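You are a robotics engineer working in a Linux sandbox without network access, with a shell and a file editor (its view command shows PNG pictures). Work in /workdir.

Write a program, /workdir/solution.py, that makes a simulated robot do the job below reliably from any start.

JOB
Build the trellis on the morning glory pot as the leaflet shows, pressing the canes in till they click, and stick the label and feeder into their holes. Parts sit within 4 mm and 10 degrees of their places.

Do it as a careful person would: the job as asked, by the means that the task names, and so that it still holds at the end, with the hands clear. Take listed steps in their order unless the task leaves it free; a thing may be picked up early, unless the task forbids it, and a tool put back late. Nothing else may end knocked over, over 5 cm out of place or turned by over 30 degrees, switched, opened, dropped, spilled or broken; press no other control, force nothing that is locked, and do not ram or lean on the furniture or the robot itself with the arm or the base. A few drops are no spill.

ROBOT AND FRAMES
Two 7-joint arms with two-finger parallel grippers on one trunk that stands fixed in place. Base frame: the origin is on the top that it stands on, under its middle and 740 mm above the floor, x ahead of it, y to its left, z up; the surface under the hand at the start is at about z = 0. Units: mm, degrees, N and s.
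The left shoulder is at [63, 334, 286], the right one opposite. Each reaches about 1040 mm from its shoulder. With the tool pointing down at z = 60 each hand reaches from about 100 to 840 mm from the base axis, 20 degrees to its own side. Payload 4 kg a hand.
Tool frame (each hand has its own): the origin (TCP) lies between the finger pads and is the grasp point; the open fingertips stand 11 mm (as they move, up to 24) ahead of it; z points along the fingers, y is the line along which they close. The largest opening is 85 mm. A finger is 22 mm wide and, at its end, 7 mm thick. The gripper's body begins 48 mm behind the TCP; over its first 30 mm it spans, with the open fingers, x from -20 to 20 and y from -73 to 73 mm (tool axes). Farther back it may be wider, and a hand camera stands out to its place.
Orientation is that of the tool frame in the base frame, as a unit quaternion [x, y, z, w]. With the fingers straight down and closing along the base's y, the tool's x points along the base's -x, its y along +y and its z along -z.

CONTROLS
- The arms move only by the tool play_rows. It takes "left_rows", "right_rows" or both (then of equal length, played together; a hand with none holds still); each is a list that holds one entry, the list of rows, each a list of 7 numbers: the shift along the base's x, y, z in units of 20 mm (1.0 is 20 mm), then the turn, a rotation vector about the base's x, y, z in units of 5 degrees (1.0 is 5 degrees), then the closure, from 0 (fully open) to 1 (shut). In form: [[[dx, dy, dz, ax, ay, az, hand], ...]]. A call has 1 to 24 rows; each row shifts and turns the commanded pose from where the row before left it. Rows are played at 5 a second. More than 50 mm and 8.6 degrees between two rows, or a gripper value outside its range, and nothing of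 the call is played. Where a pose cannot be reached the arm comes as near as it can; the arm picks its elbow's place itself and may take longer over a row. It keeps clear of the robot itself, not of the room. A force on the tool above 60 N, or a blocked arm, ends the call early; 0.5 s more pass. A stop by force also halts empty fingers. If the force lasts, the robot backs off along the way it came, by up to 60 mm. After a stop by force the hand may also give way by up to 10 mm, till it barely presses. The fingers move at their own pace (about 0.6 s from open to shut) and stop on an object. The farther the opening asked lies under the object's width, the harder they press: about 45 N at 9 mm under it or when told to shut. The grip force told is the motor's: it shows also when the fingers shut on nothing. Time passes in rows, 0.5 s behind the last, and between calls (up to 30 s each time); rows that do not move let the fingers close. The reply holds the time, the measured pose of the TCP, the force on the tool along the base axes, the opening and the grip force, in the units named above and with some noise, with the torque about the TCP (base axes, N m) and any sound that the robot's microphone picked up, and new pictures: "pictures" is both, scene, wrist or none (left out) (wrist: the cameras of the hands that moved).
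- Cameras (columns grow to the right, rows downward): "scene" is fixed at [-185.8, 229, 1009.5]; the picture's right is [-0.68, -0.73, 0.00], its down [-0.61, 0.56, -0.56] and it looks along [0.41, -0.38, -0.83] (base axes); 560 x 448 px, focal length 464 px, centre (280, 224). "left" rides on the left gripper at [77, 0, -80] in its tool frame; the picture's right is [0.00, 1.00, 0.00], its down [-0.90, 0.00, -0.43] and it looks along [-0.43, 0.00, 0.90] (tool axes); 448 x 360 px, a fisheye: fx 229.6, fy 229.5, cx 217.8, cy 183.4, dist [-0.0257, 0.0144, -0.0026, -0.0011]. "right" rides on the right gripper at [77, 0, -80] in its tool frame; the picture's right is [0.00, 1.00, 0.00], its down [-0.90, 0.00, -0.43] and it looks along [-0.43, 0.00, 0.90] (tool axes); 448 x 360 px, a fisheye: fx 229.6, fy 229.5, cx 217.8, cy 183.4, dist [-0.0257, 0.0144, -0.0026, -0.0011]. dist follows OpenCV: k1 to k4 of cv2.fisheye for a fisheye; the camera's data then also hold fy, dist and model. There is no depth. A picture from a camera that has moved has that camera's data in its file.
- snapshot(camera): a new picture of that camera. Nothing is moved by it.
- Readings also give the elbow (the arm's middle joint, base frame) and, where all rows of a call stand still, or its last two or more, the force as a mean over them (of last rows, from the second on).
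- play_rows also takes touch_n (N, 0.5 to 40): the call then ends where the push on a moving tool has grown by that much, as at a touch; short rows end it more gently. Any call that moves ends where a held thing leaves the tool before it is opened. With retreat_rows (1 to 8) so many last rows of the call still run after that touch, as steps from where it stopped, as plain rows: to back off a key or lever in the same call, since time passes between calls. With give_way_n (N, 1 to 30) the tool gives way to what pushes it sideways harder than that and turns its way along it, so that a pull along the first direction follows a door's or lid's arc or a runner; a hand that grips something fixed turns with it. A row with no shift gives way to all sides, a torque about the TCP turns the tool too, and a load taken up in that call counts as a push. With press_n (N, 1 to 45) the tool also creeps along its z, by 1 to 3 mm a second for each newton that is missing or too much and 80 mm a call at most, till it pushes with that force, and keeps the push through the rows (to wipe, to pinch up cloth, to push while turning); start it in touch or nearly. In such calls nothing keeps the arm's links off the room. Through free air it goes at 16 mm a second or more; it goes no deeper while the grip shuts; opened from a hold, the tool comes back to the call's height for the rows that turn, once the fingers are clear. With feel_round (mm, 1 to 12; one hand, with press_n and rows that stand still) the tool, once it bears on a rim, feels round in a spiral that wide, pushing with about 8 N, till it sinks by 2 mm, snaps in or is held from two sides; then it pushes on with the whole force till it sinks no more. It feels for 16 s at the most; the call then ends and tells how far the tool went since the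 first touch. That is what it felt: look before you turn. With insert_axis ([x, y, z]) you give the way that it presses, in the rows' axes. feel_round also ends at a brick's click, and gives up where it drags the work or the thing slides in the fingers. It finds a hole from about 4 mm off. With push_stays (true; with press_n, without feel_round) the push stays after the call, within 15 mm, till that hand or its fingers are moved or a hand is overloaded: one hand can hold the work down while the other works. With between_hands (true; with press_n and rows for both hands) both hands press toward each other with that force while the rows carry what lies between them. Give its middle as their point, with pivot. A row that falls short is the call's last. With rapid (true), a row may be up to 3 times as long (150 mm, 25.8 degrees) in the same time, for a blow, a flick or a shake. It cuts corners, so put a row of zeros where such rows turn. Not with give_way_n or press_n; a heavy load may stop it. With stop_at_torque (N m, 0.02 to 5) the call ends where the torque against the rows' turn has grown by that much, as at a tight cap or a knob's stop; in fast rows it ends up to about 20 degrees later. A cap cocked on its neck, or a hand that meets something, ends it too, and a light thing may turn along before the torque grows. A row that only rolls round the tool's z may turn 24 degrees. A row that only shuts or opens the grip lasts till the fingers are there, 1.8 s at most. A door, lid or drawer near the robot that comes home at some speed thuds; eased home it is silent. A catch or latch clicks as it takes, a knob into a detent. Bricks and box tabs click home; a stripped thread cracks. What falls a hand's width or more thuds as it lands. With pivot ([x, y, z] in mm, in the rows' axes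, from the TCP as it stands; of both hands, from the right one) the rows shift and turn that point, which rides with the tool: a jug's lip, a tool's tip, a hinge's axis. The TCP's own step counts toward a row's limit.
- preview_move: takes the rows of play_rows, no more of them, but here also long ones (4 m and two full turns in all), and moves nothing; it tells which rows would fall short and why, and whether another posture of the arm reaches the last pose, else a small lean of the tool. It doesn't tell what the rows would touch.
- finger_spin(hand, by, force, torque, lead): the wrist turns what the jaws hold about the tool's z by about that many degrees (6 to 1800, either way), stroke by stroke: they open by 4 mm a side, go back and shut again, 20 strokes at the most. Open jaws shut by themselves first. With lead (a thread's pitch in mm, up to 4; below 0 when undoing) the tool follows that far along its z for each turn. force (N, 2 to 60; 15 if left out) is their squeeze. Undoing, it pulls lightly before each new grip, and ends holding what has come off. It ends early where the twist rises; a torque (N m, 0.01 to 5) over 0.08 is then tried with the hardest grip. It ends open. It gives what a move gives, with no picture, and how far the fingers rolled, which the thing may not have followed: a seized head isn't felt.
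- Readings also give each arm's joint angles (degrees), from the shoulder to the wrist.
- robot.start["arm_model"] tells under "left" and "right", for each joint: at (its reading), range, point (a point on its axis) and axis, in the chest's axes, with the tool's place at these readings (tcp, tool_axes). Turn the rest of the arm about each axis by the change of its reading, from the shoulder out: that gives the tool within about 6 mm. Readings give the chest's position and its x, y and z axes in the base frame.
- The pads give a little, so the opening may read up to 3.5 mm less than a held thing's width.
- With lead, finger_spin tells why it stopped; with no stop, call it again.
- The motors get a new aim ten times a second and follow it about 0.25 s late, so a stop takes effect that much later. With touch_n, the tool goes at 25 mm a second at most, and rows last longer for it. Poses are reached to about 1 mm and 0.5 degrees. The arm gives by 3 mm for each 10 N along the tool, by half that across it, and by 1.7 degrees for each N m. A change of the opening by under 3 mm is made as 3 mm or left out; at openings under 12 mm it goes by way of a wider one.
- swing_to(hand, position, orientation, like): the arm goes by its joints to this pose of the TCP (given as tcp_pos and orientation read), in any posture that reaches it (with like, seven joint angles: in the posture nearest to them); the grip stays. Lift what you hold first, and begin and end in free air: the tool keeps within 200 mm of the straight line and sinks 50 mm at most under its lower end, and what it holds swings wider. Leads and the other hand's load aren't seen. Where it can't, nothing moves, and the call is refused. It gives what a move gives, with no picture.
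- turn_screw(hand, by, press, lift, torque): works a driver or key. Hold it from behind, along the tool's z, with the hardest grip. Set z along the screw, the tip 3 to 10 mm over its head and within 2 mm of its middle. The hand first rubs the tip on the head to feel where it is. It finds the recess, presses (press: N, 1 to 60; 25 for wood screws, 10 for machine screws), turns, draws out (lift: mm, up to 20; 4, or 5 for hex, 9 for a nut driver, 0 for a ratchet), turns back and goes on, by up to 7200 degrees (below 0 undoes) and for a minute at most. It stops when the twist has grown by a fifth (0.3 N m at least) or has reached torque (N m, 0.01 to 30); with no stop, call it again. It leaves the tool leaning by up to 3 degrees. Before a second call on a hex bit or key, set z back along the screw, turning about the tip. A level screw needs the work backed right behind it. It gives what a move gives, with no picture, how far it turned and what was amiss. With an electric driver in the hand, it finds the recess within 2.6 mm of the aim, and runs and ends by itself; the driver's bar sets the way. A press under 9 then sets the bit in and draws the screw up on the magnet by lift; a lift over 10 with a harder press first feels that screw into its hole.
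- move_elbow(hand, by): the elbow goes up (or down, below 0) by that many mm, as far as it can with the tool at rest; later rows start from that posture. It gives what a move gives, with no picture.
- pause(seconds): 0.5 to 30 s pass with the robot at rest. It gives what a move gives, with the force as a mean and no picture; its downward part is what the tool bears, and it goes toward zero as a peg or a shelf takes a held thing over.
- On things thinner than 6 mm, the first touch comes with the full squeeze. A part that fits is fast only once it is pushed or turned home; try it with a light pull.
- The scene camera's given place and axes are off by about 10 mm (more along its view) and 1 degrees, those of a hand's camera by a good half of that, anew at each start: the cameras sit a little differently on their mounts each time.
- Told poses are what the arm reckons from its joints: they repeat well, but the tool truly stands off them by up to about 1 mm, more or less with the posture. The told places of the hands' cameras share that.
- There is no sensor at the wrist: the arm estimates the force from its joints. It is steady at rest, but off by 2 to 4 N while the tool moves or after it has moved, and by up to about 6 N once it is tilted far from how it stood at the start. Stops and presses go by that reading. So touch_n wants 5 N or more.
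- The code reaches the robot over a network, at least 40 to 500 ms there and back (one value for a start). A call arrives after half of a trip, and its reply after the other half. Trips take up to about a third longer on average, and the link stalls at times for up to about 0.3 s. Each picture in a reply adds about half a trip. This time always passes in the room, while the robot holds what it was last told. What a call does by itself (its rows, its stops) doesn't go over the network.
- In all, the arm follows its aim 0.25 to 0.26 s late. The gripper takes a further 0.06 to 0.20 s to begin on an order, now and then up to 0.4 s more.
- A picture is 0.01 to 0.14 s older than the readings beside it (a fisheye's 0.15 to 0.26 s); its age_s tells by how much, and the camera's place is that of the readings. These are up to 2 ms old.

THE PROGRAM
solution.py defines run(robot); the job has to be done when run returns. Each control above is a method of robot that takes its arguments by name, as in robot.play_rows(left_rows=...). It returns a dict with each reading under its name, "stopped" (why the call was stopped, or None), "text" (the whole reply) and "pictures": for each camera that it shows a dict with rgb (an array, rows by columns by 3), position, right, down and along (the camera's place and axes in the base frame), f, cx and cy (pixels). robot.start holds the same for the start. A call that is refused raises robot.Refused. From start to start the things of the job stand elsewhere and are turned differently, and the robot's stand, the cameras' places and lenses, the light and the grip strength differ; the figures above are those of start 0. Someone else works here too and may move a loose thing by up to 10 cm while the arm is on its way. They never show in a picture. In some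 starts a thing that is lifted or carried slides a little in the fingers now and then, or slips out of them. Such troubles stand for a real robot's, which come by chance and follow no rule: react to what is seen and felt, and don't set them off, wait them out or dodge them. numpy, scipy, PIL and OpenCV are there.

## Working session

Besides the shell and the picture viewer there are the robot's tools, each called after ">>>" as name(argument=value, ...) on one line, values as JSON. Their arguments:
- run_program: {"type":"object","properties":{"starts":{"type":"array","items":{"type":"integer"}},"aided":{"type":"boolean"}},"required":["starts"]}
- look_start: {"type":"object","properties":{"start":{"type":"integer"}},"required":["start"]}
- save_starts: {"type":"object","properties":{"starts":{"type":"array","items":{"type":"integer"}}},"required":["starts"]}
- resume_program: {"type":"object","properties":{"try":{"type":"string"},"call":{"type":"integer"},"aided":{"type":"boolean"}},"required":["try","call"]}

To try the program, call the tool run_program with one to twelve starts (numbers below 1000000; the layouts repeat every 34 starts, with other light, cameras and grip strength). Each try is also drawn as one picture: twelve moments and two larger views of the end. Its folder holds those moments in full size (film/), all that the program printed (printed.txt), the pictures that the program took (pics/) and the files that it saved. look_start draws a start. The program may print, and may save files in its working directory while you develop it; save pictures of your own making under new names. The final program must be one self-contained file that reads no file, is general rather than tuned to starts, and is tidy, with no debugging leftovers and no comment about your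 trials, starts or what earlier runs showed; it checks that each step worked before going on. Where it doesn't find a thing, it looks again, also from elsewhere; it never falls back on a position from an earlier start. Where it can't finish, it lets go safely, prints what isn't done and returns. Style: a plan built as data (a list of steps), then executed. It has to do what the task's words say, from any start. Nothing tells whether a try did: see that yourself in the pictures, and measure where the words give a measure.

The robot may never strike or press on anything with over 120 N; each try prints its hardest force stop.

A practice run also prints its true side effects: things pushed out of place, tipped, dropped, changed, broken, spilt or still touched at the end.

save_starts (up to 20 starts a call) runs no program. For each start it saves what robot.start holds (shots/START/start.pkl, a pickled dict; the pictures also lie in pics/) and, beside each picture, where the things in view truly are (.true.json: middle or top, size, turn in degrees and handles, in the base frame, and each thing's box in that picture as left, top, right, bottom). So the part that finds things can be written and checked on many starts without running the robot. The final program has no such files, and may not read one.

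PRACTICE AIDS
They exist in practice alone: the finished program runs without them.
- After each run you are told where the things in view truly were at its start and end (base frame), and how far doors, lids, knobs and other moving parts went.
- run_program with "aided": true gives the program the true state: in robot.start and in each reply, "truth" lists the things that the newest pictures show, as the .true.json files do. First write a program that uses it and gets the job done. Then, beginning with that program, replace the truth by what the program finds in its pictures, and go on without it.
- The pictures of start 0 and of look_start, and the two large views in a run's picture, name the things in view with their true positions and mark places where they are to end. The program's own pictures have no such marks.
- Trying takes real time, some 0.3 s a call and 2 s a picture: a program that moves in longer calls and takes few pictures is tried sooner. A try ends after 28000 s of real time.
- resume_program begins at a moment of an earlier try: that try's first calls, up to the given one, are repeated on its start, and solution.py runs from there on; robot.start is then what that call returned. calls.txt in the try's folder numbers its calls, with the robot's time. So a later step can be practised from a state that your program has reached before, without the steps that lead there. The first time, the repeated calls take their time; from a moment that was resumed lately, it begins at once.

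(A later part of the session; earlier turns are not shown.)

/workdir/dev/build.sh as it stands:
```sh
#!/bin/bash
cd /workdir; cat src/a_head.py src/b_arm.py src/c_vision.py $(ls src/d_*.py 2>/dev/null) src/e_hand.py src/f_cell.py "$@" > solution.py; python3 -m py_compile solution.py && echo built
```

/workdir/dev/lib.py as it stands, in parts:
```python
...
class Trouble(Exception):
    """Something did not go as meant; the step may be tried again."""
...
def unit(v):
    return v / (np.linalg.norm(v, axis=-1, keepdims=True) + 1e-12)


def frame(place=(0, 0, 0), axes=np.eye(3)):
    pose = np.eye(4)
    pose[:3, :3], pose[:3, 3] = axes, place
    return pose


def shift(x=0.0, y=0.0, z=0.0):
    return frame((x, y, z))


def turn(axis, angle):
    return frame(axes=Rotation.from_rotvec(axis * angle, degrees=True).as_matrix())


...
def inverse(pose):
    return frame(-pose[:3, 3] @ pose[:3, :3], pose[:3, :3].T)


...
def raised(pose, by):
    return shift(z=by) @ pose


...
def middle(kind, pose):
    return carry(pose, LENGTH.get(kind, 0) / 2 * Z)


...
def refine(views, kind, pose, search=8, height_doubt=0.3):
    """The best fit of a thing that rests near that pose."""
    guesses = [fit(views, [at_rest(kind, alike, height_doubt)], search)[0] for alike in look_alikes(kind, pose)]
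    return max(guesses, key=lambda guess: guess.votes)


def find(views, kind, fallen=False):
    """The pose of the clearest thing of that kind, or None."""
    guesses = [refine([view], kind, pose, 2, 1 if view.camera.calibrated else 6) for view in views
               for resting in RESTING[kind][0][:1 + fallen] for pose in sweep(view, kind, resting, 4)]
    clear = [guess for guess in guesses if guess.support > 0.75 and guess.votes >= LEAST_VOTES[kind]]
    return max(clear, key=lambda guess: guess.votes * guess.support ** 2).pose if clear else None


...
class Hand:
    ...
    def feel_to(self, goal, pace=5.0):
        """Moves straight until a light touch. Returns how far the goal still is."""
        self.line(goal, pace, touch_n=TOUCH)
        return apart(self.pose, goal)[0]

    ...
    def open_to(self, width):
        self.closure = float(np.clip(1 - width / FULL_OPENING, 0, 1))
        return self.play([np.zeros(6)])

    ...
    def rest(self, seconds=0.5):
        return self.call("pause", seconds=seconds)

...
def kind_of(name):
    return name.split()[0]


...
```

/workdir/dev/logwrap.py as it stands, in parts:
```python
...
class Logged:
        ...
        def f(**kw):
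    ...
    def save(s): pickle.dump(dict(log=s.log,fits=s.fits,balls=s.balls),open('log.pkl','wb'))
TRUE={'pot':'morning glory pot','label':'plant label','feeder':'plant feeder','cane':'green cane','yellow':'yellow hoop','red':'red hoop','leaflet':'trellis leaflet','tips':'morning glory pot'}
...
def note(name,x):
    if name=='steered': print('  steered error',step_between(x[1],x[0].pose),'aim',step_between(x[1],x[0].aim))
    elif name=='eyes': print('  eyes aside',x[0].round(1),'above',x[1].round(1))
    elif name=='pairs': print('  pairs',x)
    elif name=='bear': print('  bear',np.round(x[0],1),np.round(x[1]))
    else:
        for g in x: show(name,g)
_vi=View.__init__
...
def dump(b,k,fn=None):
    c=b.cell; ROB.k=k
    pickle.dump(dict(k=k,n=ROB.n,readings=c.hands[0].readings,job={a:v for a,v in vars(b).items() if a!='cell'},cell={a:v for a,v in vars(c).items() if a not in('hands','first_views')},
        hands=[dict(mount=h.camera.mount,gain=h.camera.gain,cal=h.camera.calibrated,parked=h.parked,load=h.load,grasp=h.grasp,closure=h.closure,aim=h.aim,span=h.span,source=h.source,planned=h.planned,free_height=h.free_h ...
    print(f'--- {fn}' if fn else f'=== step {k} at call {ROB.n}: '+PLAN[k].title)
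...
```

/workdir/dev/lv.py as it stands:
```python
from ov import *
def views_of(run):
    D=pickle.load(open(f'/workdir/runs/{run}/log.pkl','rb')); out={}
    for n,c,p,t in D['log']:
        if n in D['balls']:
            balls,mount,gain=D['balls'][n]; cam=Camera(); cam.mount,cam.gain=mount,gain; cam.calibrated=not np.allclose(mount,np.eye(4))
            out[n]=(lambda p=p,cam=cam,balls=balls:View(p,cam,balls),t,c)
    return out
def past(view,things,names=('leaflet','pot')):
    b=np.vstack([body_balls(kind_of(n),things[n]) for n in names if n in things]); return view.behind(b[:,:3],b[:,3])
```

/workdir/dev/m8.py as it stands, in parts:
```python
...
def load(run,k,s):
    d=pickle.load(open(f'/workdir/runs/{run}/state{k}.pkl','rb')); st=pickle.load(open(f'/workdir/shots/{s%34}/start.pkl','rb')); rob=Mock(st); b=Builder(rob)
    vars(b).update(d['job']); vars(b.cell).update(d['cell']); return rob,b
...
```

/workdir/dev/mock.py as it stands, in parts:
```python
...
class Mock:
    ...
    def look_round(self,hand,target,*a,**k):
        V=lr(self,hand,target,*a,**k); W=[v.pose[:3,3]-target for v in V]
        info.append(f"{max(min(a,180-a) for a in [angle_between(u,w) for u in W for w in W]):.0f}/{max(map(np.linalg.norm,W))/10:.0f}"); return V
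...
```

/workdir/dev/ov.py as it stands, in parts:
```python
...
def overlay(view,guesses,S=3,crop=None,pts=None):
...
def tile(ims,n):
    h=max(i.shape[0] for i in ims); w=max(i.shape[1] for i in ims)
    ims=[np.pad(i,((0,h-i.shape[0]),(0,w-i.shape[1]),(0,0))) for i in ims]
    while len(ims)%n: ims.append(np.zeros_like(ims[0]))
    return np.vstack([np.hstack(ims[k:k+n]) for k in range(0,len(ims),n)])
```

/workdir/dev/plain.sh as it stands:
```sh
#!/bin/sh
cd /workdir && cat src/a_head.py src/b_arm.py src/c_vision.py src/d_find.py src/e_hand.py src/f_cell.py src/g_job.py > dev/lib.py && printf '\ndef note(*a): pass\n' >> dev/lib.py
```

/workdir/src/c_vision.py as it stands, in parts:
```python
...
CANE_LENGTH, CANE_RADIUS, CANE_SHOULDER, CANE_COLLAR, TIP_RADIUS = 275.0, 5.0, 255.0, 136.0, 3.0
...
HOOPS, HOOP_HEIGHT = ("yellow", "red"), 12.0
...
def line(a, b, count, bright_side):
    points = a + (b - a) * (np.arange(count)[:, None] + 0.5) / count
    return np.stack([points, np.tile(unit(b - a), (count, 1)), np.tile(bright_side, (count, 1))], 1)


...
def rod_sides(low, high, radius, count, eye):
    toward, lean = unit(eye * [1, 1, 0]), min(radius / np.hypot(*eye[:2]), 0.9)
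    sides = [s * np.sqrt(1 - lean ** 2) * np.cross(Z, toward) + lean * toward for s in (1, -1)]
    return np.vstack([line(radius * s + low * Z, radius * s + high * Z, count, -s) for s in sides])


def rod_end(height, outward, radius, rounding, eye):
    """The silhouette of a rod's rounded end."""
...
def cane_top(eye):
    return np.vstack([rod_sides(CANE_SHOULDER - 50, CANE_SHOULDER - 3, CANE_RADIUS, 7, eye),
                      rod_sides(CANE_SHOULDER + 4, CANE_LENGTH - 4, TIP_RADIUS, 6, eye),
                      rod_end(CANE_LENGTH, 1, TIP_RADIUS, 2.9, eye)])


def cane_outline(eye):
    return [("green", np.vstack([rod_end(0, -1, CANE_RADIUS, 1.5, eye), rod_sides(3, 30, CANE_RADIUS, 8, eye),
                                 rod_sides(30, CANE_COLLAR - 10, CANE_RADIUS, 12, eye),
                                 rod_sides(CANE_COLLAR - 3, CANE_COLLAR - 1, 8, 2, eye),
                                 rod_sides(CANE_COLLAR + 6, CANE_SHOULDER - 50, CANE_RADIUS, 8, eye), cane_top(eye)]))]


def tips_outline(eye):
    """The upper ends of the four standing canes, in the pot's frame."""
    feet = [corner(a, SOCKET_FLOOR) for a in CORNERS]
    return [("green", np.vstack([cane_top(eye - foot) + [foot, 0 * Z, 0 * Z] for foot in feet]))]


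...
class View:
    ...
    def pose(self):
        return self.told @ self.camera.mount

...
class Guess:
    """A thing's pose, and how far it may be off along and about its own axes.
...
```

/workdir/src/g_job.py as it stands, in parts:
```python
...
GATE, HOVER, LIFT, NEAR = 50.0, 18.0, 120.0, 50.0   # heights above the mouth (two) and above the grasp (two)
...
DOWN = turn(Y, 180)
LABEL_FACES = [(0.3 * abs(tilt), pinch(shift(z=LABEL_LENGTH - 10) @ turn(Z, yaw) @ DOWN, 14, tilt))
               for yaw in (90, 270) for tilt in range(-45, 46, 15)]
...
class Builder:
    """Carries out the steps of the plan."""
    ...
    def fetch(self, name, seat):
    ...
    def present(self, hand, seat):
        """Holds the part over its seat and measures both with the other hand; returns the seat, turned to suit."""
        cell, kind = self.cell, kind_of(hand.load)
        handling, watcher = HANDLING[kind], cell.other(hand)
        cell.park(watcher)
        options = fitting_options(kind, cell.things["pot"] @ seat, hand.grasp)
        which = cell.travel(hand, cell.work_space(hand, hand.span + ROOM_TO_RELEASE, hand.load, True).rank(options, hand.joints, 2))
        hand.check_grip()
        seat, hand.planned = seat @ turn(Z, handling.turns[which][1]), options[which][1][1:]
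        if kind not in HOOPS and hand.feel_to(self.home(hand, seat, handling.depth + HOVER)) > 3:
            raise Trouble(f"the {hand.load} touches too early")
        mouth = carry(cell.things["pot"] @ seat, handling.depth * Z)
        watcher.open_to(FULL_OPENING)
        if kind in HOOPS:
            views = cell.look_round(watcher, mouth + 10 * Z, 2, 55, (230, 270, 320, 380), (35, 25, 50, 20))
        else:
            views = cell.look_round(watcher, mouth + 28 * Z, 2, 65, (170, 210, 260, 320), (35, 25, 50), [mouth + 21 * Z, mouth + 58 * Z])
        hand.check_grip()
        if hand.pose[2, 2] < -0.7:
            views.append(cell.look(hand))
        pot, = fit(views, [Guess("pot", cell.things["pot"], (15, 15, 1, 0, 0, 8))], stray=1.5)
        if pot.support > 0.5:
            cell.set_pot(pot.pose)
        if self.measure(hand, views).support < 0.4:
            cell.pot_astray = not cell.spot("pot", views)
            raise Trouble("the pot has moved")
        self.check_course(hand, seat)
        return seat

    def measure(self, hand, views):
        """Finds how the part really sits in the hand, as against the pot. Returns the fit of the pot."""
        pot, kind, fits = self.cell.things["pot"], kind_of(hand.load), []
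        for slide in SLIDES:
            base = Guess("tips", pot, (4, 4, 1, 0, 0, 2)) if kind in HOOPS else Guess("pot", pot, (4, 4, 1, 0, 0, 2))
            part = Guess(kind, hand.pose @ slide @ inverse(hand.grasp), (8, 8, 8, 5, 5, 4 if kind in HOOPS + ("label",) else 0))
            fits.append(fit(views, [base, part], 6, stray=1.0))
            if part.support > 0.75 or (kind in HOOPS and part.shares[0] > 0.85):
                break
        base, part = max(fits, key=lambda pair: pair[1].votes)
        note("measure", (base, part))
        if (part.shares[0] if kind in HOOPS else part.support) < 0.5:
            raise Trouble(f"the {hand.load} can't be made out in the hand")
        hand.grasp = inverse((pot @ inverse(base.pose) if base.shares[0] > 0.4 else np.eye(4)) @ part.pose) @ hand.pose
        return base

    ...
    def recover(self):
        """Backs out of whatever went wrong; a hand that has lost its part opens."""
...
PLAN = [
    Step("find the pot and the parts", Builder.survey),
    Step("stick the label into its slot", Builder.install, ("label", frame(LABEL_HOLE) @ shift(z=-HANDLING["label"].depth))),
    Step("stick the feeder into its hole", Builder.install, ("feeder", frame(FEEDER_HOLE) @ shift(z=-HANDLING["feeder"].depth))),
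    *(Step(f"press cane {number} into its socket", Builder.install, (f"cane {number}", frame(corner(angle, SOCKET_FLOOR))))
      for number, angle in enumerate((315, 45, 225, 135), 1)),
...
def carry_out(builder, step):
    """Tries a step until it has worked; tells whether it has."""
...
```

View /workdir/v/a.png

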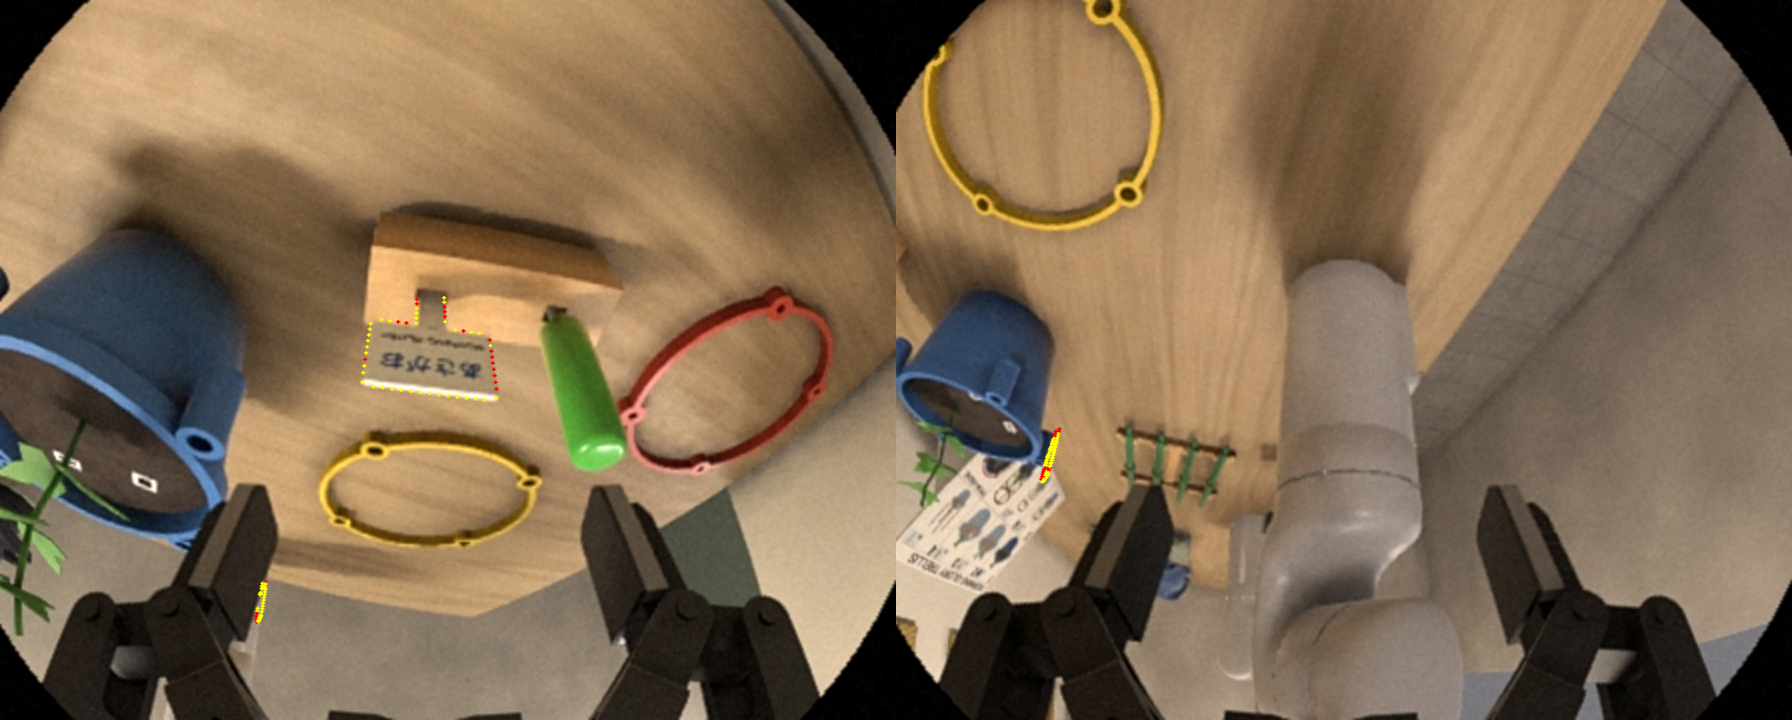

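```bash
cd /workdir && cp -r src src_old3 && python3 - <<'E'
import re
def sub(f,a,b):
    s=open(f).read(); assert s.count(a)==1,(f,a,s.count(a)); open(f,'w').write(s.replace(a,b))
sub('src/c_vision.py','''                      rod_sides(CANE_SHOULDER + 4, CANE_LENGTH - 4, TIP_RADIUS, 6, eye),
                      rod_end(CANE_LENGTH, 1, TIP_RADIUS, 2.9, eye)])''','''                      rod_sides(CANE_SHOULDER + 4, CANE_LENGTH - 4, TIP_RADIUS, 6, eye)])''')
sub('src/c_vision.py','''CANE_RADIUS, 8, eye), cane_top(eye)]))]''','''CANE_RADIUS, 8, eye),
                                 cane_top(eye), rod_end(CANE_LENGTH, 1, TIP_RADIUS, 2.9, eye)]))]''')
sub('src/c_vision.py','''"""The upper ends of the four standing canes, in the pot's frame."""''','''"""The sides of the four standing canes near their tips, in the pot's frame."""''')
sub('src/g_job.py','''base = Guess("tips", pot, (4, 4, 1, 0, 0, 2)) if kind in HOOPS else Guess("pot", pot, (4, 4, 1, 0, 0, 2))''','''base = Guess("tips", pot, (4, 4, 0, 0, 0, 2)) if kind in HOOPS else Guess("pot", pot, (4, 4, 1, 0, 0, 2))''')
sub('src/g_job.py','''            raise Trouble(f"the {hand.load} touches too early")
''','''            hand.line(raised(hand.aim, HOVER))
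''')
sub('src/g_job.py','LABEL_LENGTH - 10) @ turn(Z, yaw)','LABEL_LENGTH - 17) @ turn(Z, yaw)')
E
cat > dev/drops.py <<'E'
def run(robot):
    global ROB
    ROB=robot=Logged(robot); b=Builder(robot); c=b.cell; rng=np.random.default_rng(int(abs(robot.start['left_tcp_pos'][0])*10)); robot.quiet=True
    robot.busy=lambda:list(TRUE.values()); carry_out(b,PLAN[0]); dump(b,1); out=[]
    for k in (1,2,3,3,7,9):
        name,seat=PLAN[k].arguments
        try:
            h=b.fetch(name,seat); mode=rng.choice(['low','low','lift','way','way'])
            if mode=='low': h.line(raised(h.aim,-rng.uniform(55,95)))
            if mode=='way':
                to=c.things['pot'][:2,3]-h.aim[:2,3]; to=unit(to)*min(rng.uniform(30,120),max(np.linalg.norm(to)-260,0)); h.feel_to(shift(*to,rng.uniform(0,80))@h.aim,15)
            held=h.pose@inverse(h.grasp)
            with suppress(Trouble): h.open_to(h.span+4)
            h.rest(1.5); h.load=None; h.open_to(85); c.things.pop(name,None); h.line(raised(h.aim,60))
            at=middle(kind_of(name),held)*[1,1,0]; n0=robot.n
            V=c.look_round(h,at,2,45,(330,390,450),(65,75,55))
            print('DROP',name,mode,'from',middle(kind_of(name),held).round(),[(a['centre'],a['yaw'],a['tilt']) for a in robot.truth if a['name']==TRUE[kind_of(name)]])
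            out.append((name,mode,held,[n for n,*_ in robot.log if n>n0],dict(c.things)))
        except Trouble as e:
            print('TROUBLE',name,e)
            with suppress(Trouble): b.recover()
    pickle.dump(out,open('drops.pkl','wb')); robot.save()
E
sed -i 's/^        for g in x: show(name,g)$/        for g in x: show(name,g)/' dev/logwrap.py
dev/build.sh src/g_job.py dev/logwrap.py dev/drops.py; dev/plain.sh
```

```text
built
```

>>> run_program(starts=[1,5,6,10,13,14], aided=true)

```text
start 1: the program ran to its end; ended at 553 s after 220 calls; force stops 0; side effects: none; picture: runs/036_start1/film.png
truly, at the start (base frame, mm): yellow hoop middle [252.0, -212.0, 6.0], turned 18.0 degrees; red hoop middle [527.0, -224.0, 6.0], turned -148.0 degrees; plant label middle [571.0, 65.0, 51.0], turned -71.0 degrees; plant feeder middle [591.0, 6.0, 62.0], turned -71.0 degrees; green cane middle [259.0, 377.0, 17.0], turned 180.0 degrees; green cane middle [301.0, 377.0, 17.0], turned 0.0 degrees; green cane middle [345.0, 377.0, 17.0], turned 0.0 degrees; green cane middle [389.0, 377.0, 17.0], turned 0.0 degrees; trellis leaflet middle [561.0, 475.0, 133.0], turned -81.0 degrees; morning glory pot middle [355.0, 90.0, 106.0], turned -90.0 degrees; cane rest middle [324.0, 374.0, 8.0], turned -90.0 degrees; label block middle [581.0, 36.0, 18.0], turned -71.0 degrees
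truly, at the end (base frame, mm): yellow hoop middle [264.0, -209.0, 6.0], turned 20.0 degrees; red hoop middle [502.0, -134.0, 6.0], turned -151.0 degrees; plant label middle [573.0, 68.0, 51.0], turned -70.0 degrees; plant feeder middle [589.0, 5.0, 62.0], turned -79.0 degrees; green cane middle [258.0, 377.0, 17.0], turned 180.0 degrees; green cane middle [302.0, 375.0, 17.0], turned 180.0 degrees; green cane middle [345.0, 373.0, 17.0], turned 0.0 degrees; green cane middle [389.0, 376.0, 17.0], turned 0.0 degrees; label block middle [581.0, 36.0, 18.0], turned -71.0 degrees; morning glory pot middle [355.0, 90.0, 106.0], turned -90.0 degrees
  0.03] yaw -0.3/-90.0 tilt 0.0/0
  fit1 calibrate pot sup .92/.86/.85/.84 v831 moved [ 2.5   0.61 -0.02 -0.   -0.    0.44] at [356.66  90.5  105.98] err [ 1.66  0.5  -0.02] yaw 0.1/-90.0 tilt 0.0/0
=== step 1 at call 43: stick the label into its slot
  fit2 refine label sup .85/.83 v89 moved [-3.21 -0.02  0.17 -0.16  0.98 -0.57] at [572.38  65.44  49.97] err [ 1.38  0.44 -1.03] yaw 18.4/-71.0 tilt 0.9/0
   #59 t160.4 play_ l  p[570.7, 72.8, 209.8] F[0.3, 0.6, -2.6] w6.0/0.2 ['heard: thud']
DROP label lift from [573.  65. 170.] [([573.0, 68.0, 51.0], -70.0, 7)]
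  fit3 refine feeder sup 1/1 v84 moved [ 0.41  0.4   0.07  0.27 -0.28  0.  ] at [592.9    7.27  62.3 ] err [1.9  1.27 0.3 ] yaw 56.0/-71.0 tilt 0.9/2
DROP feeder low from [593.   7.  92.] [([589.0, 5.0, 62.0], -79.0, 4)]
  fit4 refine cane sup .98/.95 v171 moved [ 0.69  0.05  0.55 -0.22 -0.13 -0.  ] at [301.23 377.91  17.07] err [0.23 0.91 0.07] yaw -89.9/0.0 tilt 90.2/90
  fit5 refine cane sup .85/.82 v150 moved [-1.11 -1.63  0.36 -0.4   0.67  0.  ] at [301.14 378.81  17.2 ] err [0.14 1.81 0.2 ] yaw -90.0/0.0 tilt 89.3/90
DROP cane 1 low from [301. 378.  79.] [([259.0, 377.0, 17.0], 180.0, 90), ([303.0, 375.0, 17.0], 180.0, 90), ([345.0, 377.0, 17.0], 0.0, 90), ([389.0, 377.0, 17.0], 0.0, 90)]
  fit6 refine cane sup 1/.94 v172 moved [ 1.13  0.19  0.25 -0.21 -0.34 -0.  ] at [345.04 377.01  16.92] err [ 0.04  0.01 -0.08] yaw -90.0/0.0 tilt 90.3/90
  fit7 refine cane sup .86/.80 v148 moved [-2.42 -1.6   0.41 -0.22  0.38  0.  ] at [344.66 377.67  15.08] err [-0.34  0.67 -1.92] yaw -89.9/0.0 tilt 89.6/90
   #148 t373.2 play_ r  p[344.6, 312.1, 211.1] F[-2.0, 1.5, 1.6] w14.0/0.0 ['heard: thud']
DROP cane 1 way from [345. 377. 196.] [([258.0, 377.0, 17.0], 180.0, 90), ([302.0, 375.0, 17.0], 180.0, 90), ([345.0, 373.0, 17.0], 0.0, 90), ([389.0, 376.0, 17.0], 0.0, 90)]
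  fit8 refine yellow sup 1/.99 v295 moved [ 1.21 -0.02  0.03  0.11  0.03  0.28] at [ 252.56 -212.32    6.05] err [ 0.56 -0.32  0.05] yaw 18.1/18.0 tilt 0.0/0
   #180 t447.8 play_ l  p[337.9, -169.5, 222.1] F[0.5, 0.8, -1.6] w10.0/0.0 ['heard: thud']
DROP yellow way from [ 253. -209.  196.] [([264.0, -209.0, 6.0], 20.0, 0)]
  fit9 refine red sup .96/.95 v220 moved [ 0.06 -0.11 -0.02 -0.05  0.04  0.08] at [ 526.91 -224.43    6.19] err [-0.09 -0.43  0.19] yaw 31.8/-148.0 tilt 0.1/0
   #210 t526.5 play_ r  p[418.5, -166.8, 219.5] F[-2.1, 0.6, 1.9] w10.0/0.1 ['heard: thud']
DROP red way from [ 504. -127.  194.] [([502.0, -134.0, 6.0], -151.0, 0)]

start 5: the program ran to its end; ended at 474 s after 215 calls; force stops 0; side effects: none; picture: runs/036_start5/film.png
truly, at the start (base frame, mm): yellow hoop middle [314.0, -155.0, 6.0], turned 2.0 degrees; red hoop middle [603.0, -333.0, 6.0], turned -93.0 degrees; plant label middle [529.0, -92.0, 51.0], turned -107.0 degrees; plant feeder middle [510.0, -151.0, 62.0], turned -107.0 degrees; green cane middle [233.0, 323.0, 17.0], turned -173.0 degrees; green cane middle [275.0, 328.0, 17.0], turned 7.0 degrees; green cane middle [319.0, 334.0, 17.0], turned 7.0 degrees; green cane middle [362.0, 340.0, 17.0], turned 7.0 degrees; morning glory pot middle [405.0, 90.0, 106.0], turned -90.0 degrees; trellis leaflet middle [568.0, 474.0, 133.0], turned -83.0 degrees; label block middle [520.0, -120.0, 18.0], turned -107.0 degrees; cane rest middle [298.0, 329.0, 8.0], turned -83.0 degrees
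truly, at the end (base frame, mm): yellow hoop middle [308.0, -154.0, 6.0], turned 0.0 degrees; red hoop middle [587.0, -229.0, 25.0], turned -108.0 degrees; plant label middle [527.0, -92.0, 51.0], turned -107.0 degrees; plant feeder middle [509.0, -146.0, 62.0], turned -107.0 degrees; green cane middle [231.0, 323.0, 17.0], turned -173.0 degrees; green cane middle [276.0, 326.0, 18.0], turned -173.0 degrees; green cane middle [318.0, 332.0, 17.0], turned 7.0 degrees; green cane middle [361.0, 339.0, 17.0], turned 7.0 degrees; label block middle [519.0, -121.0, 18.0], turned -107.0 degrees; morning glory pot middle [405.0, 90.0, 106.0], turned -90.0 degrees
/-90.0 tilt 0.0/0
=== step 1 at call 40: stick the label into its slot
  fit2 refine label sup .87/.75 v86 moved [-2.53  0.    0.15  0.09  0.81  1.03] at [527.53 -93.2   50.31] err [-1.47 -1.2  -0.69] yaw -16.4/-107.0 tilt 0.5/0
   #63 t148.6 play_ l  p[529.6, -86.2, 270.6] F[0.4, 1.3, 1.1] w7.3/0.1 ['heard: thud']
DROP label way from [527. -93. 232.] [([527.0, -92.0, 51.0], -107.0, 0)]
  fit3 refine feeder sup 1/.88 v79 moved [-0.87  0.56  0.09  0.49  0.28  0.  ] at [ 508.76 -152.05   62.63] err [-1.24 -1.05  0.63] yaw -56.0/-107.0 tilt 1.2/2
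DROP feeder low from [ 509. -153.  117.] [([510.0, -152.0, 62.0], -106.0, 4)]
  fit4 refine cane sup 1/.99 v184 moved [ 0.96 -0.21  0.68 -0.05 -0.05 -0.  ] at [318.35 334.26  17.4 ] err [-0.65  0.26  0.4 ] yaw -82.6/7.0 tilt 90.0/90
  fit5 refine cane sup .85/.76 v145 moved [-0.43 -0.34  0.39 -0.07  0.08  0.  ] at [317.94 335.28  16.32] err [-1.06  1.28 -0.68] yaw -82.6/7.0 tilt 89.9/90
   #124 t275.6 play_ r  p[326.8, 270.4, 172.6] F[-0.4, 0.7, -0.1] w14.3/0.1 ['heard: thud']
DROP cane 1 way from [319. 334. 156.] [([232.0, 323.0, 17.0], -173.0, 90), ([274.0, 328.0, 17.0], 7.0, 90), ([318.0, 332.0, 17.0], 7.0, 90), ([361.0, 339.0, 17.0], 7.0, 90)]
  fit6 refine cane sup .99/.99 v183 moved [ 0.9  -0.35  0.4  -0.02 -0.    0.  ] at [273.85 328.27  17.34] err [-0.15  0.27  0.34] yaw -79.8/7.0 tilt 90.0/90
  fit7 refine cane sup .85/.81 v150 moved [-0.62 -0.09  0.29 -0.06  0.08  0.  ] at [273.53 328.92  16.01] err [-0.47  0.92 -0.99] yaw -82.4/7.0 tilt 89.9/90
   #159 t351.6 play_ r  p[282.1, 263.9, 170.1] F[-0.9, 2.6, -2.5] w14.3/0.1 ['heard: thud']
DROP cane 1 way from [274. 328. 154.] [([231.0, 323.0, 17.0], -173.0, 90), ([276.0, 326.0, 18.0], -173.0, 90), ([318.0, 332.0, 17.0], 7.0, 90), ([361.0, 339.0, 17.0], 7.0, 90)]
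  fit8 refine yellow sup .99/.96 v289 moved [-0.27 -0.05 -0.09 -0.08 -0.23  0.06] at [ 312.9  -156.71    5.92] err [-1.1  -1.71 -0.08] yaw 1.7/2.0 tilt 0.3/0
   #186 t418.9 play_ r  p[322.0, -62.9, 144.7] F[-2.2, -1.4, -0.8] w0.0/36.9 ['stopped in row 4 (right hand): the held thing left the tool; the commanded pose is now the measured one']
TROUBLE yellow stopped in row 4 (right hand): the held thing left the tool; the commanded pose is now the measured one
--- trouble186
  fit9 refine red sup .96/.91 v210 moved [ 0.33  0.22  0.13 -0.07 -0.05  0.1 ] at [ 602.57 -334.3     6.49] err [-0.43 -1.3   0.49] yaw 87.3/-93.0 tilt 0.2/0
DROP red way from [ 576. -229.  167.] [([587.0, -229.0, 25.0], -108.0, 11)]

start 6: the program ran to its end; ended at 479 s after 223 calls; force stops 0; side effects: none; picture: runs/036_start6/film.png
truly, at the start (base frame, mm): yellow hoop middle [349.0, -501.0, 6.0], turned -89.0 degrees; red hoop middle [586.0, -584.0, 6.0], turned -81.0 degrees; plant label middle [571.0, -291.0, 51.0], turned -74.0 degrees; plant feeder middle [588.0, -351.0, 62.0], turned -74.0 degrees; green cane middle [154.0, 84.0, 17.0], turned 168.0 degrees; green cane middle [196.0, 74.0, 17.0], turned -12.0 degrees; green cane middle [239.0, 65.0, 17.0], turned -12.0 degrees; green cane middle [281.0, 55.0, 17.0], turned -12.0 degrees; trellis leaflet middle [573.0, 109.0, 133.0], turned -93.0 degrees; morning glory pot middle [405.0, -210.0, 106.0], turned -90.0 degrees; label block middle [579.0, -320.0, 18.0], turned -74.0 degrees
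truly, at the end (base frame, mm): yellow hoop middle [355.0, -497.0, 6.0], turned -91.0 degrees; red hoop middle [583.0, -590.0, 6.0], turned -84.0 degrees; plant label middle [569.0, -292.0, 51.0], turned -74.0 degrees; plant feeder middle [590.0, -346.0, 62.0], turned -65.0 degrees; green cane middle [153.0, 85.0, 17.0], turned 167.0 degrees; green cane middle [221.0, 27.0, 17.0], turned -5.0 degrees; green cane middle [261.0, 42.0, 17.0], turned -13.0 degrees; green cane middle [280.0, 55.0, 17.0], turned -13.0 degrees; label block middle [579.0, -320.0, 18.0], turned -74.0 degrees; morning glory pot middle [405.0, -210.0, 106.0], turned -90.0 degrees
  fit1 calibrate pot sup .97/.97/.86/.80 v864 moved [ 1.18 -2.33  0.05 -0.    0.   -0.22] at [ 405.29 -211.43  106.05] err [ 0.29 -1.43  0.05] yaw -0.2/-90.0 tilt 0.0/0
=== step 1 at call 42: stick the label into its slot
  fit2 refine label sup .98/.81 v95 moved [-1.19  0.12  0.09  0.14 -0.2   0.19] at [ 571.36 -292.1    49.5 ] err [ 0.36 -1.1  -1.5 ] yaw 16.7/-74.0 tilt 0.7/0
   #65 t152.5 play_ l  p[568.7, -285.4, 208.4] F[-1.2, -0.6, 1.9] w6.0/0.0 ['heard: thud']
DROP label lift from [ 571. -292.  170.] [([569.0, -292.0, 51.0], -74.0, 5)]
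  fit3 refine feeder sup 1/1 v84 moved [ 0.27  0.88  0.06  0.6  -0.28  0.  ] at [ 587.15 -352.48   62.25] err [-0.85 -1.48  0.25] yaw 48.0/-74.0 tilt 1.5/2
   #98 t219.9 play_ r  p[585.1, -356.8, 285.6] F[-1.2, -0.6, -1.0] w26.0/0.0 ['heard: thud']
DROP feeder way from [ 588. -353.  238.] [([590.0, -346.0, 62.0], -65.0, 5)]
  fit4 refine cane sup 1/1 v165 moved [ 3.13 -2.25  0.09 -0.19 -0.35  0.  ] at [238.37  65.28  18.61] err [-0.63  0.28  1.61] yaw -102.7/-12.0 tilt 90.4/90
  fit5 refine cane sup .85/.78 v133 moved [-0.19  1.15  0.53 -0.2   0.7  -0.  ] at [238.33  65.9   17.82] err [-0.67  0.9   0.82] yaw -102.6/-12.0 tilt 89.3/90
   #131 t291.6 play_ r  p[240.1, -10.3, 223.8] F[0.4, 0.4, -0.7] w14.0/0.1 ['heard: thud']
DROP cane 1 way from [253.  47. 207.] [([154.0, 84.0, 17.0], 167.0, 90), ([195.0, 75.0, 17.0], -13.0, 90), ([252.0, 44.0, 17.0], -13.0, 90), ([281.0, 55.0, 17.0], -13.0, 90)]
  fit6 refine cane sup 1/.99 v164 moved [ 2.7  -1.96  0.05 -0.11 -0.26  0.  ] at [195.12  75.07  18.67] err [0.12 0.07 1.67] yaw -102.8/-13.0 tilt 90.2/90
  fit7 refine cane sup .85/.70 v125 moved [-0.23  1.04  0.59 -0.17  0.62 -0.  ] at [195.02  75.73  17.84] err [0.02 0.73 0.84] yaw -102.7/-13.0 tilt 89.4/90
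   #165 t363.1 play_ r  p[224.2, -25.3, 222.8] F[-0.9, 0.0, 0.4] w14.0/0.1 ['heard: thud']
DROP cane 1 way from [237.  32. 205.] [([153.0, 85.0, 17.0], 167.0, 90), ([221.0, 27.0, 17.0], -5.0, 90), ([261.0, 42.0, 17.0], -13.0, 90), ([280.0, 55.0, 17.0], -13.0, 90)]
  fit8 refine yellow sup 1/.99 v294 moved [-0.13  0.1  -0.14 -0.04  0.03  0.03] at [ 348.58 -502.21    5.67] err [-0.42 -1.21 -0.33] yaw 0.5/-89.0 tilt 0.1/0
DROP yellow lift from [ 349. -503.  120.] [([355.0, -497.0, 6.0], -91.0, 0)]
  fit9 refine red sup .97/.94 v223 moved [ 0.13  0.03 -0.11  0.09  0.03  0.01] at [ 586.04 -584.74    5.49] err [ 0.04 -0.74 -0.51] yaw 9.0/-81.0 tilt 0.4/0
DROP red lift from [ 586. -585.  119.] [([583.0, -590.0, 6.0], -84.0, 0)]

start 10: the program ran to its end; ended at 436 s after 211 calls; force stops 0; side effects: none; picture: runs/036_start10/film.png
truly, at the start (base frame, mm): yellow hoop middle [178.0, -75.0, 6.0], turned -176.0 degrees; red hoop middle [507.0, -337.0, 6.0], turned -87.0 degrees; plant label middle [440.0, -116.0, 51.0], turned -71.0 degrees; plant feeder middle [460.0, -175.0, 62.0], turned -71.0 degrees; green cane middle [245.0, 379.0, 17.0], turned -166.0 degrees; green cane middle [286.0, 390.0, 17.0], turned 14.0 degrees; green cane middle [329.0, 400.0, 17.0], turned 14.0 degrees; green cane middle [371.0, 411.0, 17.0], turned 14.0 degrees; trellis leaflet middle [543.0, 462.0, 133.0], turned -85.0 degrees; morning glory pot middle [405.0, 90.0, 106.0], turned -90.0 degrees; cane rest middle [309.0, 393.0, 8.0], turned -76.0 degrees; label block middle [450.0, -145.0, 18.0], turned -71.0 degrees
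truly, at the end (base frame, mm): yellow hoop middle [176.0, -70.0, 6.0], turned -178.0 degrees; red hoop middle [502.0, -332.0, 6.0], turned -89.0 degrees; plant label middle [440.0, -116.0, 51.0], turned -71.0 degrees; plant feeder middle [460.0, -175.0, 62.0], turned -57.0 degrees; green cane middle [244.0, 380.0, 17.0], turned -166.0 degrees; green cane middle [285.0, 390.0, 17.0], turned 14.0 degrees; green cane middle [330.0, 399.0, 18.0], turned -166.0 degrees; green cane middle [372.0, 410.0, 17.0], turned 14.0 degrees; label block middle [450.0, -145.0, 18.0], turned -72.0 degrees; morning glory pot middle [405.0, 90.0, 106.0], turned -90.0 degrees
  fit0 calibrate pot sup .97/.95/.90/.86 v883 moved [ 5.46  2.15  0.04  0.   -0.   -0.23] at [404.58  89.4  106.04] err [-0.42 -0.6   0.04] yaw 0.1/-90.0 tilt 0.0/0
  fit1 calibrate pot sup .97/.97/.95/.93 v917 moved [ 0.46  2.2  -0.06  0.   -0.   -0.07] at [405.04  91.6  105.94] err [ 0.04  1.6  -0.06] yaw -0.0/-90.0 tilt 0.0/0
=== step 1 at call 38: stick the label into its slot
TROUBLE label the label can't be seen from close by
--- trouble77
  fit2 refine feeder sup .93/.88 v76 moved [-0.64  0.11 -0.05  0.24  0.77  0.  ] at [ 459.   -175.76   62.9 ] err [-1.   -0.76  0.9 ] yaw -56.0/-71.0 tilt 1.3/2
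DROP feeder low from [ 459. -175.  126.] [([460.0, -175.0, 62.0], -57.0, 2)]
  fit3 refine cane sup 1/.91 v191 moved [ 0.82 -0.11 -1.1   0.01  0.04 -0.  ] at [370.96 412.41  16.77] err [-0.04  1.41 -0.23] yaw -76.0/14.0 tilt 90.2/90
  fit4 refine cane sup .77/.76 v153 moved [-0.58  0.12  2.25 -0.01  0.7   0.  ] at [370.7  413.53  16.94] err [-0.3   2.53 -0.06] yaw -76.0/14.0 tilt 89.1/90
DROP cane 1 low from [371. 412.  46.] [([245.0, 380.0, 17.0], -166.0, 90), ([286.0, 390.0, 17.0], 14.0, 90), ([328.0, 400.0, 17.0], 14.0, 90), ([372.0, 410.0, 17.0], 14.0, 90)]
  fit5 refine cane sup 1/.99 v186 moved [-0.77  0.27  0.26  0.09  0.2  -0.  ] at [327.65 400.1   15.45] err [-0.35  0.1  -1.55] yaw -75.9/14.0 tilt 90.0/90
  fit6 refine cane sup .79/.79 v145 moved [-2.47 -0.01 -0.08  0.12 -0.07 -0.  ] at [327.38 400.22  13.12] err [-0.62  0.22 -3.88] yaw -76.1/14.0 tilt 89.8/90
DROP cane 1 low from [328. 400.  66.] [([244.0, 380.0, 17.0], -166.0, 90), ([285.0, 390.0, 17.0], 14.0, 90), ([330.0, 399.0, 18.0], -166.0, 90), ([372.0, 410.0, 17.0], 14.0, 90)]
  fit7 refine yellow sup 1/.95 v287 moved [ 0.09 -0.13 -0.04 -0.02 -0.1   0.01] at [177.29 -75.43   5.47] err [-0.71 -0.43 -0.53] yaw 3.6/-176.0 tilt 0.2/0
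DROP yellow low from [177. -75.  52.] [([176.0, -70.0, 6.0], -178.0, 0)]
  fit8 refine red sup .96/.93 v206 moved [ 0.09  0.21  0.06  0.    0.1  -0.  ] at [ 506.34 -337.8     5.79] err [-0.66 -0.8  -0.21] yaw 3.4/-87.0 tilt 0.1/0
DROP red low from [ 506. -338.   60.] [([502.0, -332.0, 6.0], -89.0, 0)]

start 13: the program ran to its end; ended at 423 s after 189 calls; force stops 0; side effects: none; picture: runs/036_start13/film.png
truly, at the start (base frame, mm): yellow hoop middle [186.0, -587.0, 6.0], turned -45.0 degrees; red hoop middle [458.0, -621.0, 6.0], turned -84.0 degrees; plant label middle [436.0, -397.0, 51.0], turned -84.0 degrees; plant feeder middle [442.0, -459.0, 62.0], turned -84.0 degrees; green cane middle [140.0, 72.0, 17.0], turned 167.0 degrees; green cane middle [181.0, 63.0, 17.0], turned -13.0 degrees; green cane middle [224.0, 53.0, 17.0], turned -13.0 degrees; green cane middle [267.0, 44.0, 17.0], turned -13.0 degrees; label block middle [439.0, -427.0, 18.0], turned -84.0 degrees; morning glory pot middle [355.0, -260.0, 106.0], turned -90.0 degrees; trellis leaflet middle [572.0, 93.0, 133.0], turned -94.0 degrees; cane rest middle [203.0, 56.0, 8.0], turned -103.0 degrees
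truly, at the end (base frame, mm): yellow hoop middle [189.0, -590.0, 6.0], turned -45.0 degrees; red hoop middle [456.0, -626.0, 6.0], turned -86.0 degrees; plant label middle [436.0, -397.0, 51.0], turned -84.0 degrees; plant feeder middle [445.0, -459.0, 62.0], turned -65.0 degrees; green cane middle [139.0, 73.0, 17.0], turned 167.0 degrees; green cane middle [240.0, 1.0, 18.0], turned 167.0 degrees; green cane middle [224.0, 51.0, 17.0], turned 167.0 degrees; green cane middle [266.0, 43.0, 17.0], turned -13.0 degrees; label block middle [439.0, -427.0, 18.0], turned -84.0 degrees; morning glory pot middle [355.0, -260.0, 106.0], turned -90.0 degrees
  fit0 calibrate pot sup .97/.96/.96/.85 v899 moved [ 6.29  1.09  0.03  0.   -0.   -0.24] at [ 355.05 -261.58  106.03] err [ 0.05 -1.58  0.03] yaw -0.0/-90.0 tilt 0.0/0
  fit1 calibrate pot sup .95/.91/.87/.82 v849 moved [0.58 2.43 0.08 0.   0.   0.02] at [ 355.63 -259.15  106.08] err [0.63 0.85 0.08] yaw 0.0/-90.0 tilt 0.0/0
=== step 1 at call 43: stick the label into its slot
  fit2 refine label sup .89/.00 v47 moved [ 0.24  0.52  0.   -0.01 -0.21 -0.04] at [ 186.16 -311.89   50.53] err [-249.84   85.11   -0.47] yaw 78.0/-84.0 tilt 0.5/0
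TROUBLE label the label is not as it was seen
--- trouble56
  fit3 refine feeder sup 1/.98 v83 moved [-1.37  0.6   0.1   0.45  0.96 -0.  ] at [ 442.12 -456.78   63.51] err [0.12 2.22 1.51] yaw -56.0/-84.0 tilt 1.6/2
DROP feeder lift from [ 442. -457.  184.] [([445.0, -459.0, 62.0], -65.0, 5)]
  fit4 refine cane sup 1/1 v200 moved [ 1.12 -0.67 -0.08  0.05 -0.05 -0.  ] at [223.89  52.1   17.59] err [-0.11 -0.9   0.59] yaw -93.2/-13.0 tilt 90.0/90
  fit5 refine cane sup .76/.71 v147 moved [ 2.26  1.23  0.25 -0.    0.27 -0.  ] at [224.35  52.17  19.48] err [ 0.35 -0.83  2.48] yaw -102.7/-13.0 tilt 89.8/90
DROP cane 1 low from [223.  52.  63.] [([139.0, 73.0, 17.0], 167.0, 90), ([181.0, 63.0, 17.0], -13.0, 90), ([223.0, 51.0, 17.0], -13.0, 90), ([266.0, 44.0, 17.0], -13.0, 90)]
  fit6 refine cane sup .99/.99 v198 moved [ 1.92 -1.73  0.28 -0.04 -0.12  0.  ] at [180.57  61.4   17.99] err [-0.43 -1.6   0.99] yaw -103.0/-13.0 tilt 90.1/90
  fit7 refine cane sup .78/.75 v153 moved [ 2.69  2.03  0.18 -0.07  0.21  0.  ] at [181.22  61.73  19.54] err [ 0.22 -1.27  2.54] yaw -102.8/-13.0 tilt 89.8/90
   #127 t294.6 play_ l  p[205.1, -47.3, 212.0] F[-0.1, -0.5, -1.3] w14.0/0.1 ['heard: thud']
DROP cane 1 way from [218.   9. 194.] [([139.0, 73.0, 17.0], 167.0, 90), ([240.0, 1.0, 18.0], 167.0, 90), ([224.0, 51.0, 17.0], 167.0, 90), ([266.0, 43.0, 17.0], -13.0, 90)]
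  fit8 refine yellow sup .99/.99 v290 moved [-0.03 -0.13  0.01 -0.01  0.19  0.01] at [ 186.56 -585.44    5.96] err [ 0.56  1.56 -0.04] yaw 45.0/-45.0 tilt 0.1/0
DROP yellow low from [ 186. -586.   43.] [([189.0, -590.0, 6.0], -45.0, 0)]
  fit9 refine red sup .97/.96 v226 moved [-0.02 -0.1   0.04  0.16  0.04  0.09] at [ 458.98 -620.08    6.5 ] err [0.98 0.92 0.5 ] yaw 6.4/-84.0 tilt 0.2/0
DROP red low from [ 460. -620.   29.] [([456.0, -626.0, 6.0], -86.0, 0)]

start 14: the program ran to its end; ended at 513 s after 232 calls; force stops 0; side effects: none; picture: runs/036_start14/film.png
truly, at the start (base frame, mm): yellow hoop middle [262.0, -157.0, 6.0], turned -175.0 degrees; red hoop middle [558.0, -264.0, 6.0], turned 79.0 degrees; plant label middle [579.0, -8.0, 51.0], turned -117.0 degrees; plant feeder middle [551.0, -63.0, 62.0], turned -117.0 degrees; green cane middle [242.0, 365.0, 17.0], turned 170.0 degrees; green cane middle [284.0, 358.0, 17.0], turned -10.0 degrees; green cane middle [327.0, 350.0, 17.0], turned -10.0 degrees; green cane middle [371.0, 343.0, 17.0], turned -10.0 degrees; morning glory pot middle [405.0, 90.0, 106.0], turned -90.0 degrees; label block middle [566.0, -35.0, 18.0], turned -117.0 degrees; trellis leaflet middle [562.0, 476.0, 133.0], turned -84.0 degrees; cane rest middle [306.0, 351.0, 8.0], turned -100.0 degrees
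truly, at the end (base frame, mm): yellow hoop middle [266.0, -161.0, 6.0], turned -173.0 degrees; red hoop middle [554.0, -268.0, 6.0], turned 77.0 degrees; plant label middle [577.0, -7.0, 51.0], turned -117.0 degrees; plant feeder middle [552.0, -65.0, 62.0], turned -116.0 degrees; green cane middle [248.0, 353.0, 21.0], turned 171.0 degrees; green cane middle [283.0, 358.0, 17.0], turned -10.0 degrees; green cane middle [327.0, 349.0, 17.0], turned -10.0 degrees; green cane middle [370.0, 343.0, 17.0], turned -10.0 degrees; label block middle [565.0, -35.0, 18.0], turned -117.0 degrees
0.    0.    0.09] at [405.6   88.86 106.03] err [ 0.6  -1.14  0.03] yaw -0.0/-90.0 tilt 0.0/0
  fit1 calibrate pot sup .97/.95/.89/.84 v877 moved [-2.17  1.57  0.03 -0.   -0.   -0.11] at [403.43  90.43 106.03] err [-1.57  0.43  0.03] yaw -0.1/-90.0 tilt 0.0/0
=== step 1 at call 42: stick the label into its slot
  fit2 refine label sup .77/.66 v76 moved [-3.8  -1.86  0.55 -0.02  0.02 -0.9 ] at [578.46  -9.21  49.79] err [-0.54 -1.21 -1.21] yaw -27.7/-117.0 tilt 0.3/0
   #64 t146.4 play_ l  p[581.6, -2.5, 281.5] F[-0.5, -0.6, -1.6] w8.0/0.1 ['heard: thud']
DROP label way from [578.  -9. 243.] [([577.0, -8.0, 51.0], -117.0, 5)]
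  fit3 refine feeder sup 1/.76 v74 moved [-0.21  0.59  0.05  0.47  0.08  0.  ] at [551.2  -64.73  62.41] err [ 0.2  -1.73  0.41] yaw -40.0/-117.0 tilt 0.9/2
DROP feeder low from [551. -64. 104.] [([552.0, -65.0, 62.0], -116.0, 3)]
  fit4 refine cane sup .99/.93 v169 moved [ 2.28 -2.3  -0.35  0.11 -0.02 -0.  ] at [242.14 364.98  19.08] err [ 0.14 -0.02  2.08] yaw 80.1/170.0 tilt 89.9/90
  fit5 refine cane sup .84/.70 v136 moved [ 1.37  2.78  1.6   0.1   0.26 -0.  ] at [242.33 366.21  18.82] err [0.33 1.21 1.82] yaw -99.6/170.0 tilt 89.9/90
   #126 t281.1 play_ r  p[238.6, 291.2, 212.8] F[-1.6, 1.6, -2.0] w14.4/0.1 ['heard: thud']
DROP cane 1 way from [250. 355. 197.] [([248.0, 353.0, 21.0], 171.0, 90), ([284.0, 358.0, 17.0], -10.0, 90), ([327.0, 350.0, 17.0], -10.0, 90), ([371.0, 343.0, 17.0], -10.0, 90)]
  fit6 refine cane sup 1/1 v179 moved [ 0.72 -1.42  0.02  0.08 -0.02 -0.  ] at [326.52 350.05  17.23] err [-0.48  0.05  0.23] yaw 77.1/-10.0 tilt 90.0/90
  fit7 refine cane sup .85/.78 v147 moved [-1.51  1.64  0.73  0.06  0.21  0.  ] at [326.53 350.8   15.55] err [-0.47  0.8  -1.45] yaw -99.7/-10.0 tilt 89.8/90
   #159 t346.6 play_ r  p[316.2, 286.5, 167.9] F[-1.0, 1.1, -2.5] w14.4/0.0 ['heard: thud']
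DROP cane 1 way from [327. 351. 152.] [([248.0, 353.0, 21.0], 171.0, 90), ([283.0, 358.0, 17.0], -10.0, 90), ([327.0, 349.0, 17.0], -10.0, 90), ([370.0, 343.0, 17.0], -10.0, 90)]
  fit8 refine yellow sup 1/.98 v287 moved [-1.04  1.23  0.07  0.08 -0.02 -0.03] at [ 261.26 -157.32    5.96] err [-0.74 -0.32 -0.04] yaw 5.0/-175.0 tilt 0.1/0
DROP yellow lift from [ 261. -158.  121.] [([266.0, -161.0, 6.0], -173.0, 0)]
  fit9 refine red sup .97/.97 v221 moved [ 0.1  -0.07  0.14 -0.04  0.07  0.07] at [ 558.57 -265.52    6.38] err [ 0.57 -1.52  0.38] yaw 78.6/79.0 tilt 0.2/0
DROP red lift from [ 559. -265.  121.] [([554.0, -268.0, 6.0], 77.0, 0)]
```

```bash
cd /workdir && ls runs | tail -8 && grep -n "cane_top\|tips_outline\|LABEL_LENGTH - 17\|raised(hand.aim, HOVER)" src/*.py | cut -c1-150; export OMP_NUM_THREADS=1 OPENBLAS_NUM_THREADS=1; cat > dev/x_c.py <<'E'
from lv import *
ims=[]
for run,ns in (('036_start10',range(38,78)),('036_start13',range(43,57))):
    V=views_of(run); th=pickle.load(open(f'/workdir/runs/{run}/state1.pkl','rb'))['cell']['things']; print(run,th['label'][:3,3])
    T=[a for n in V for a in V[n][1] or [] if a['name']=='plant label'][0]; true=shift(*T['centre'][:2],6)@turn(Z,T['yaw']+90)
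    for n in ns:
        if n in V:
            v=past(V[n][0](),th); g=refine([v],'label',true,4,1); f=find([v],'label',True)
            print(n,'true',round(g.support,2),g.votes,'found',None if f is None else f[:3,3]); ims.append(overlay(v,[g],2,(448,360)))
save('/workdir/v/a.png',tile(ims,3))
E
cd dev && python3 x_c.py
```

```text
035_start7
035_start8
036_start1
036_start10
036_start13
036_start14
036_start5
036_start6
src/c_vision.py:86:def cane_top(eye):
src/c_vision.py:96:                                 cane_top(eye), rod_end(CANE_LENGTH, 1, TIP_RADIUS, 2.9, eye)]))]
src/c_vision.py:99:def tips_outline(eye):
src/c_vision.py:102:    return [("green", np.vstack([cane_top(eye - foot) + [foot, 0 * Z, 0 * Z] for foot in feet]))]
src/c_vision.py:135:OUTLINES = {"pot": pot_outline, "yellow": yellow_outline, "red": red_outline, "tips": tips_outline,
src/g_job.py:24:LABEL_FACES = [(0.3 * abs(tilt), pinch(shift(z=LABEL_LENGTH - 17) @ turn(Z, yaw) @ DOWN, 14, tilt))
src/g_job.py:203:            hand.line(raised(hand.aim, HOVER))
036_start10 [ 439.89 -115.98    5.99]
38 true 0.0 0 found None
47 true 0.51 27 found None
51 true 0.58 31 found [485.66 135.8    5.99]
59 true 0.53 28 found None
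62 true 0.47 25 found None
65 true 0.47 25 found None
68 true 0.3 16 found [449.08 -31.13   1.47]
74 true 0.72 38 found None
77 true 0.55 29 found [484.49 137.33   5.98]
036_start13 [ 437.42 -395.45    6.17]
43 true 0.74 28 found None
49 true 0.57 30 found [ 186.72 -311.9     6.03]
56 true 0.0 0 found [  46.5  -280.15    6.09]
```

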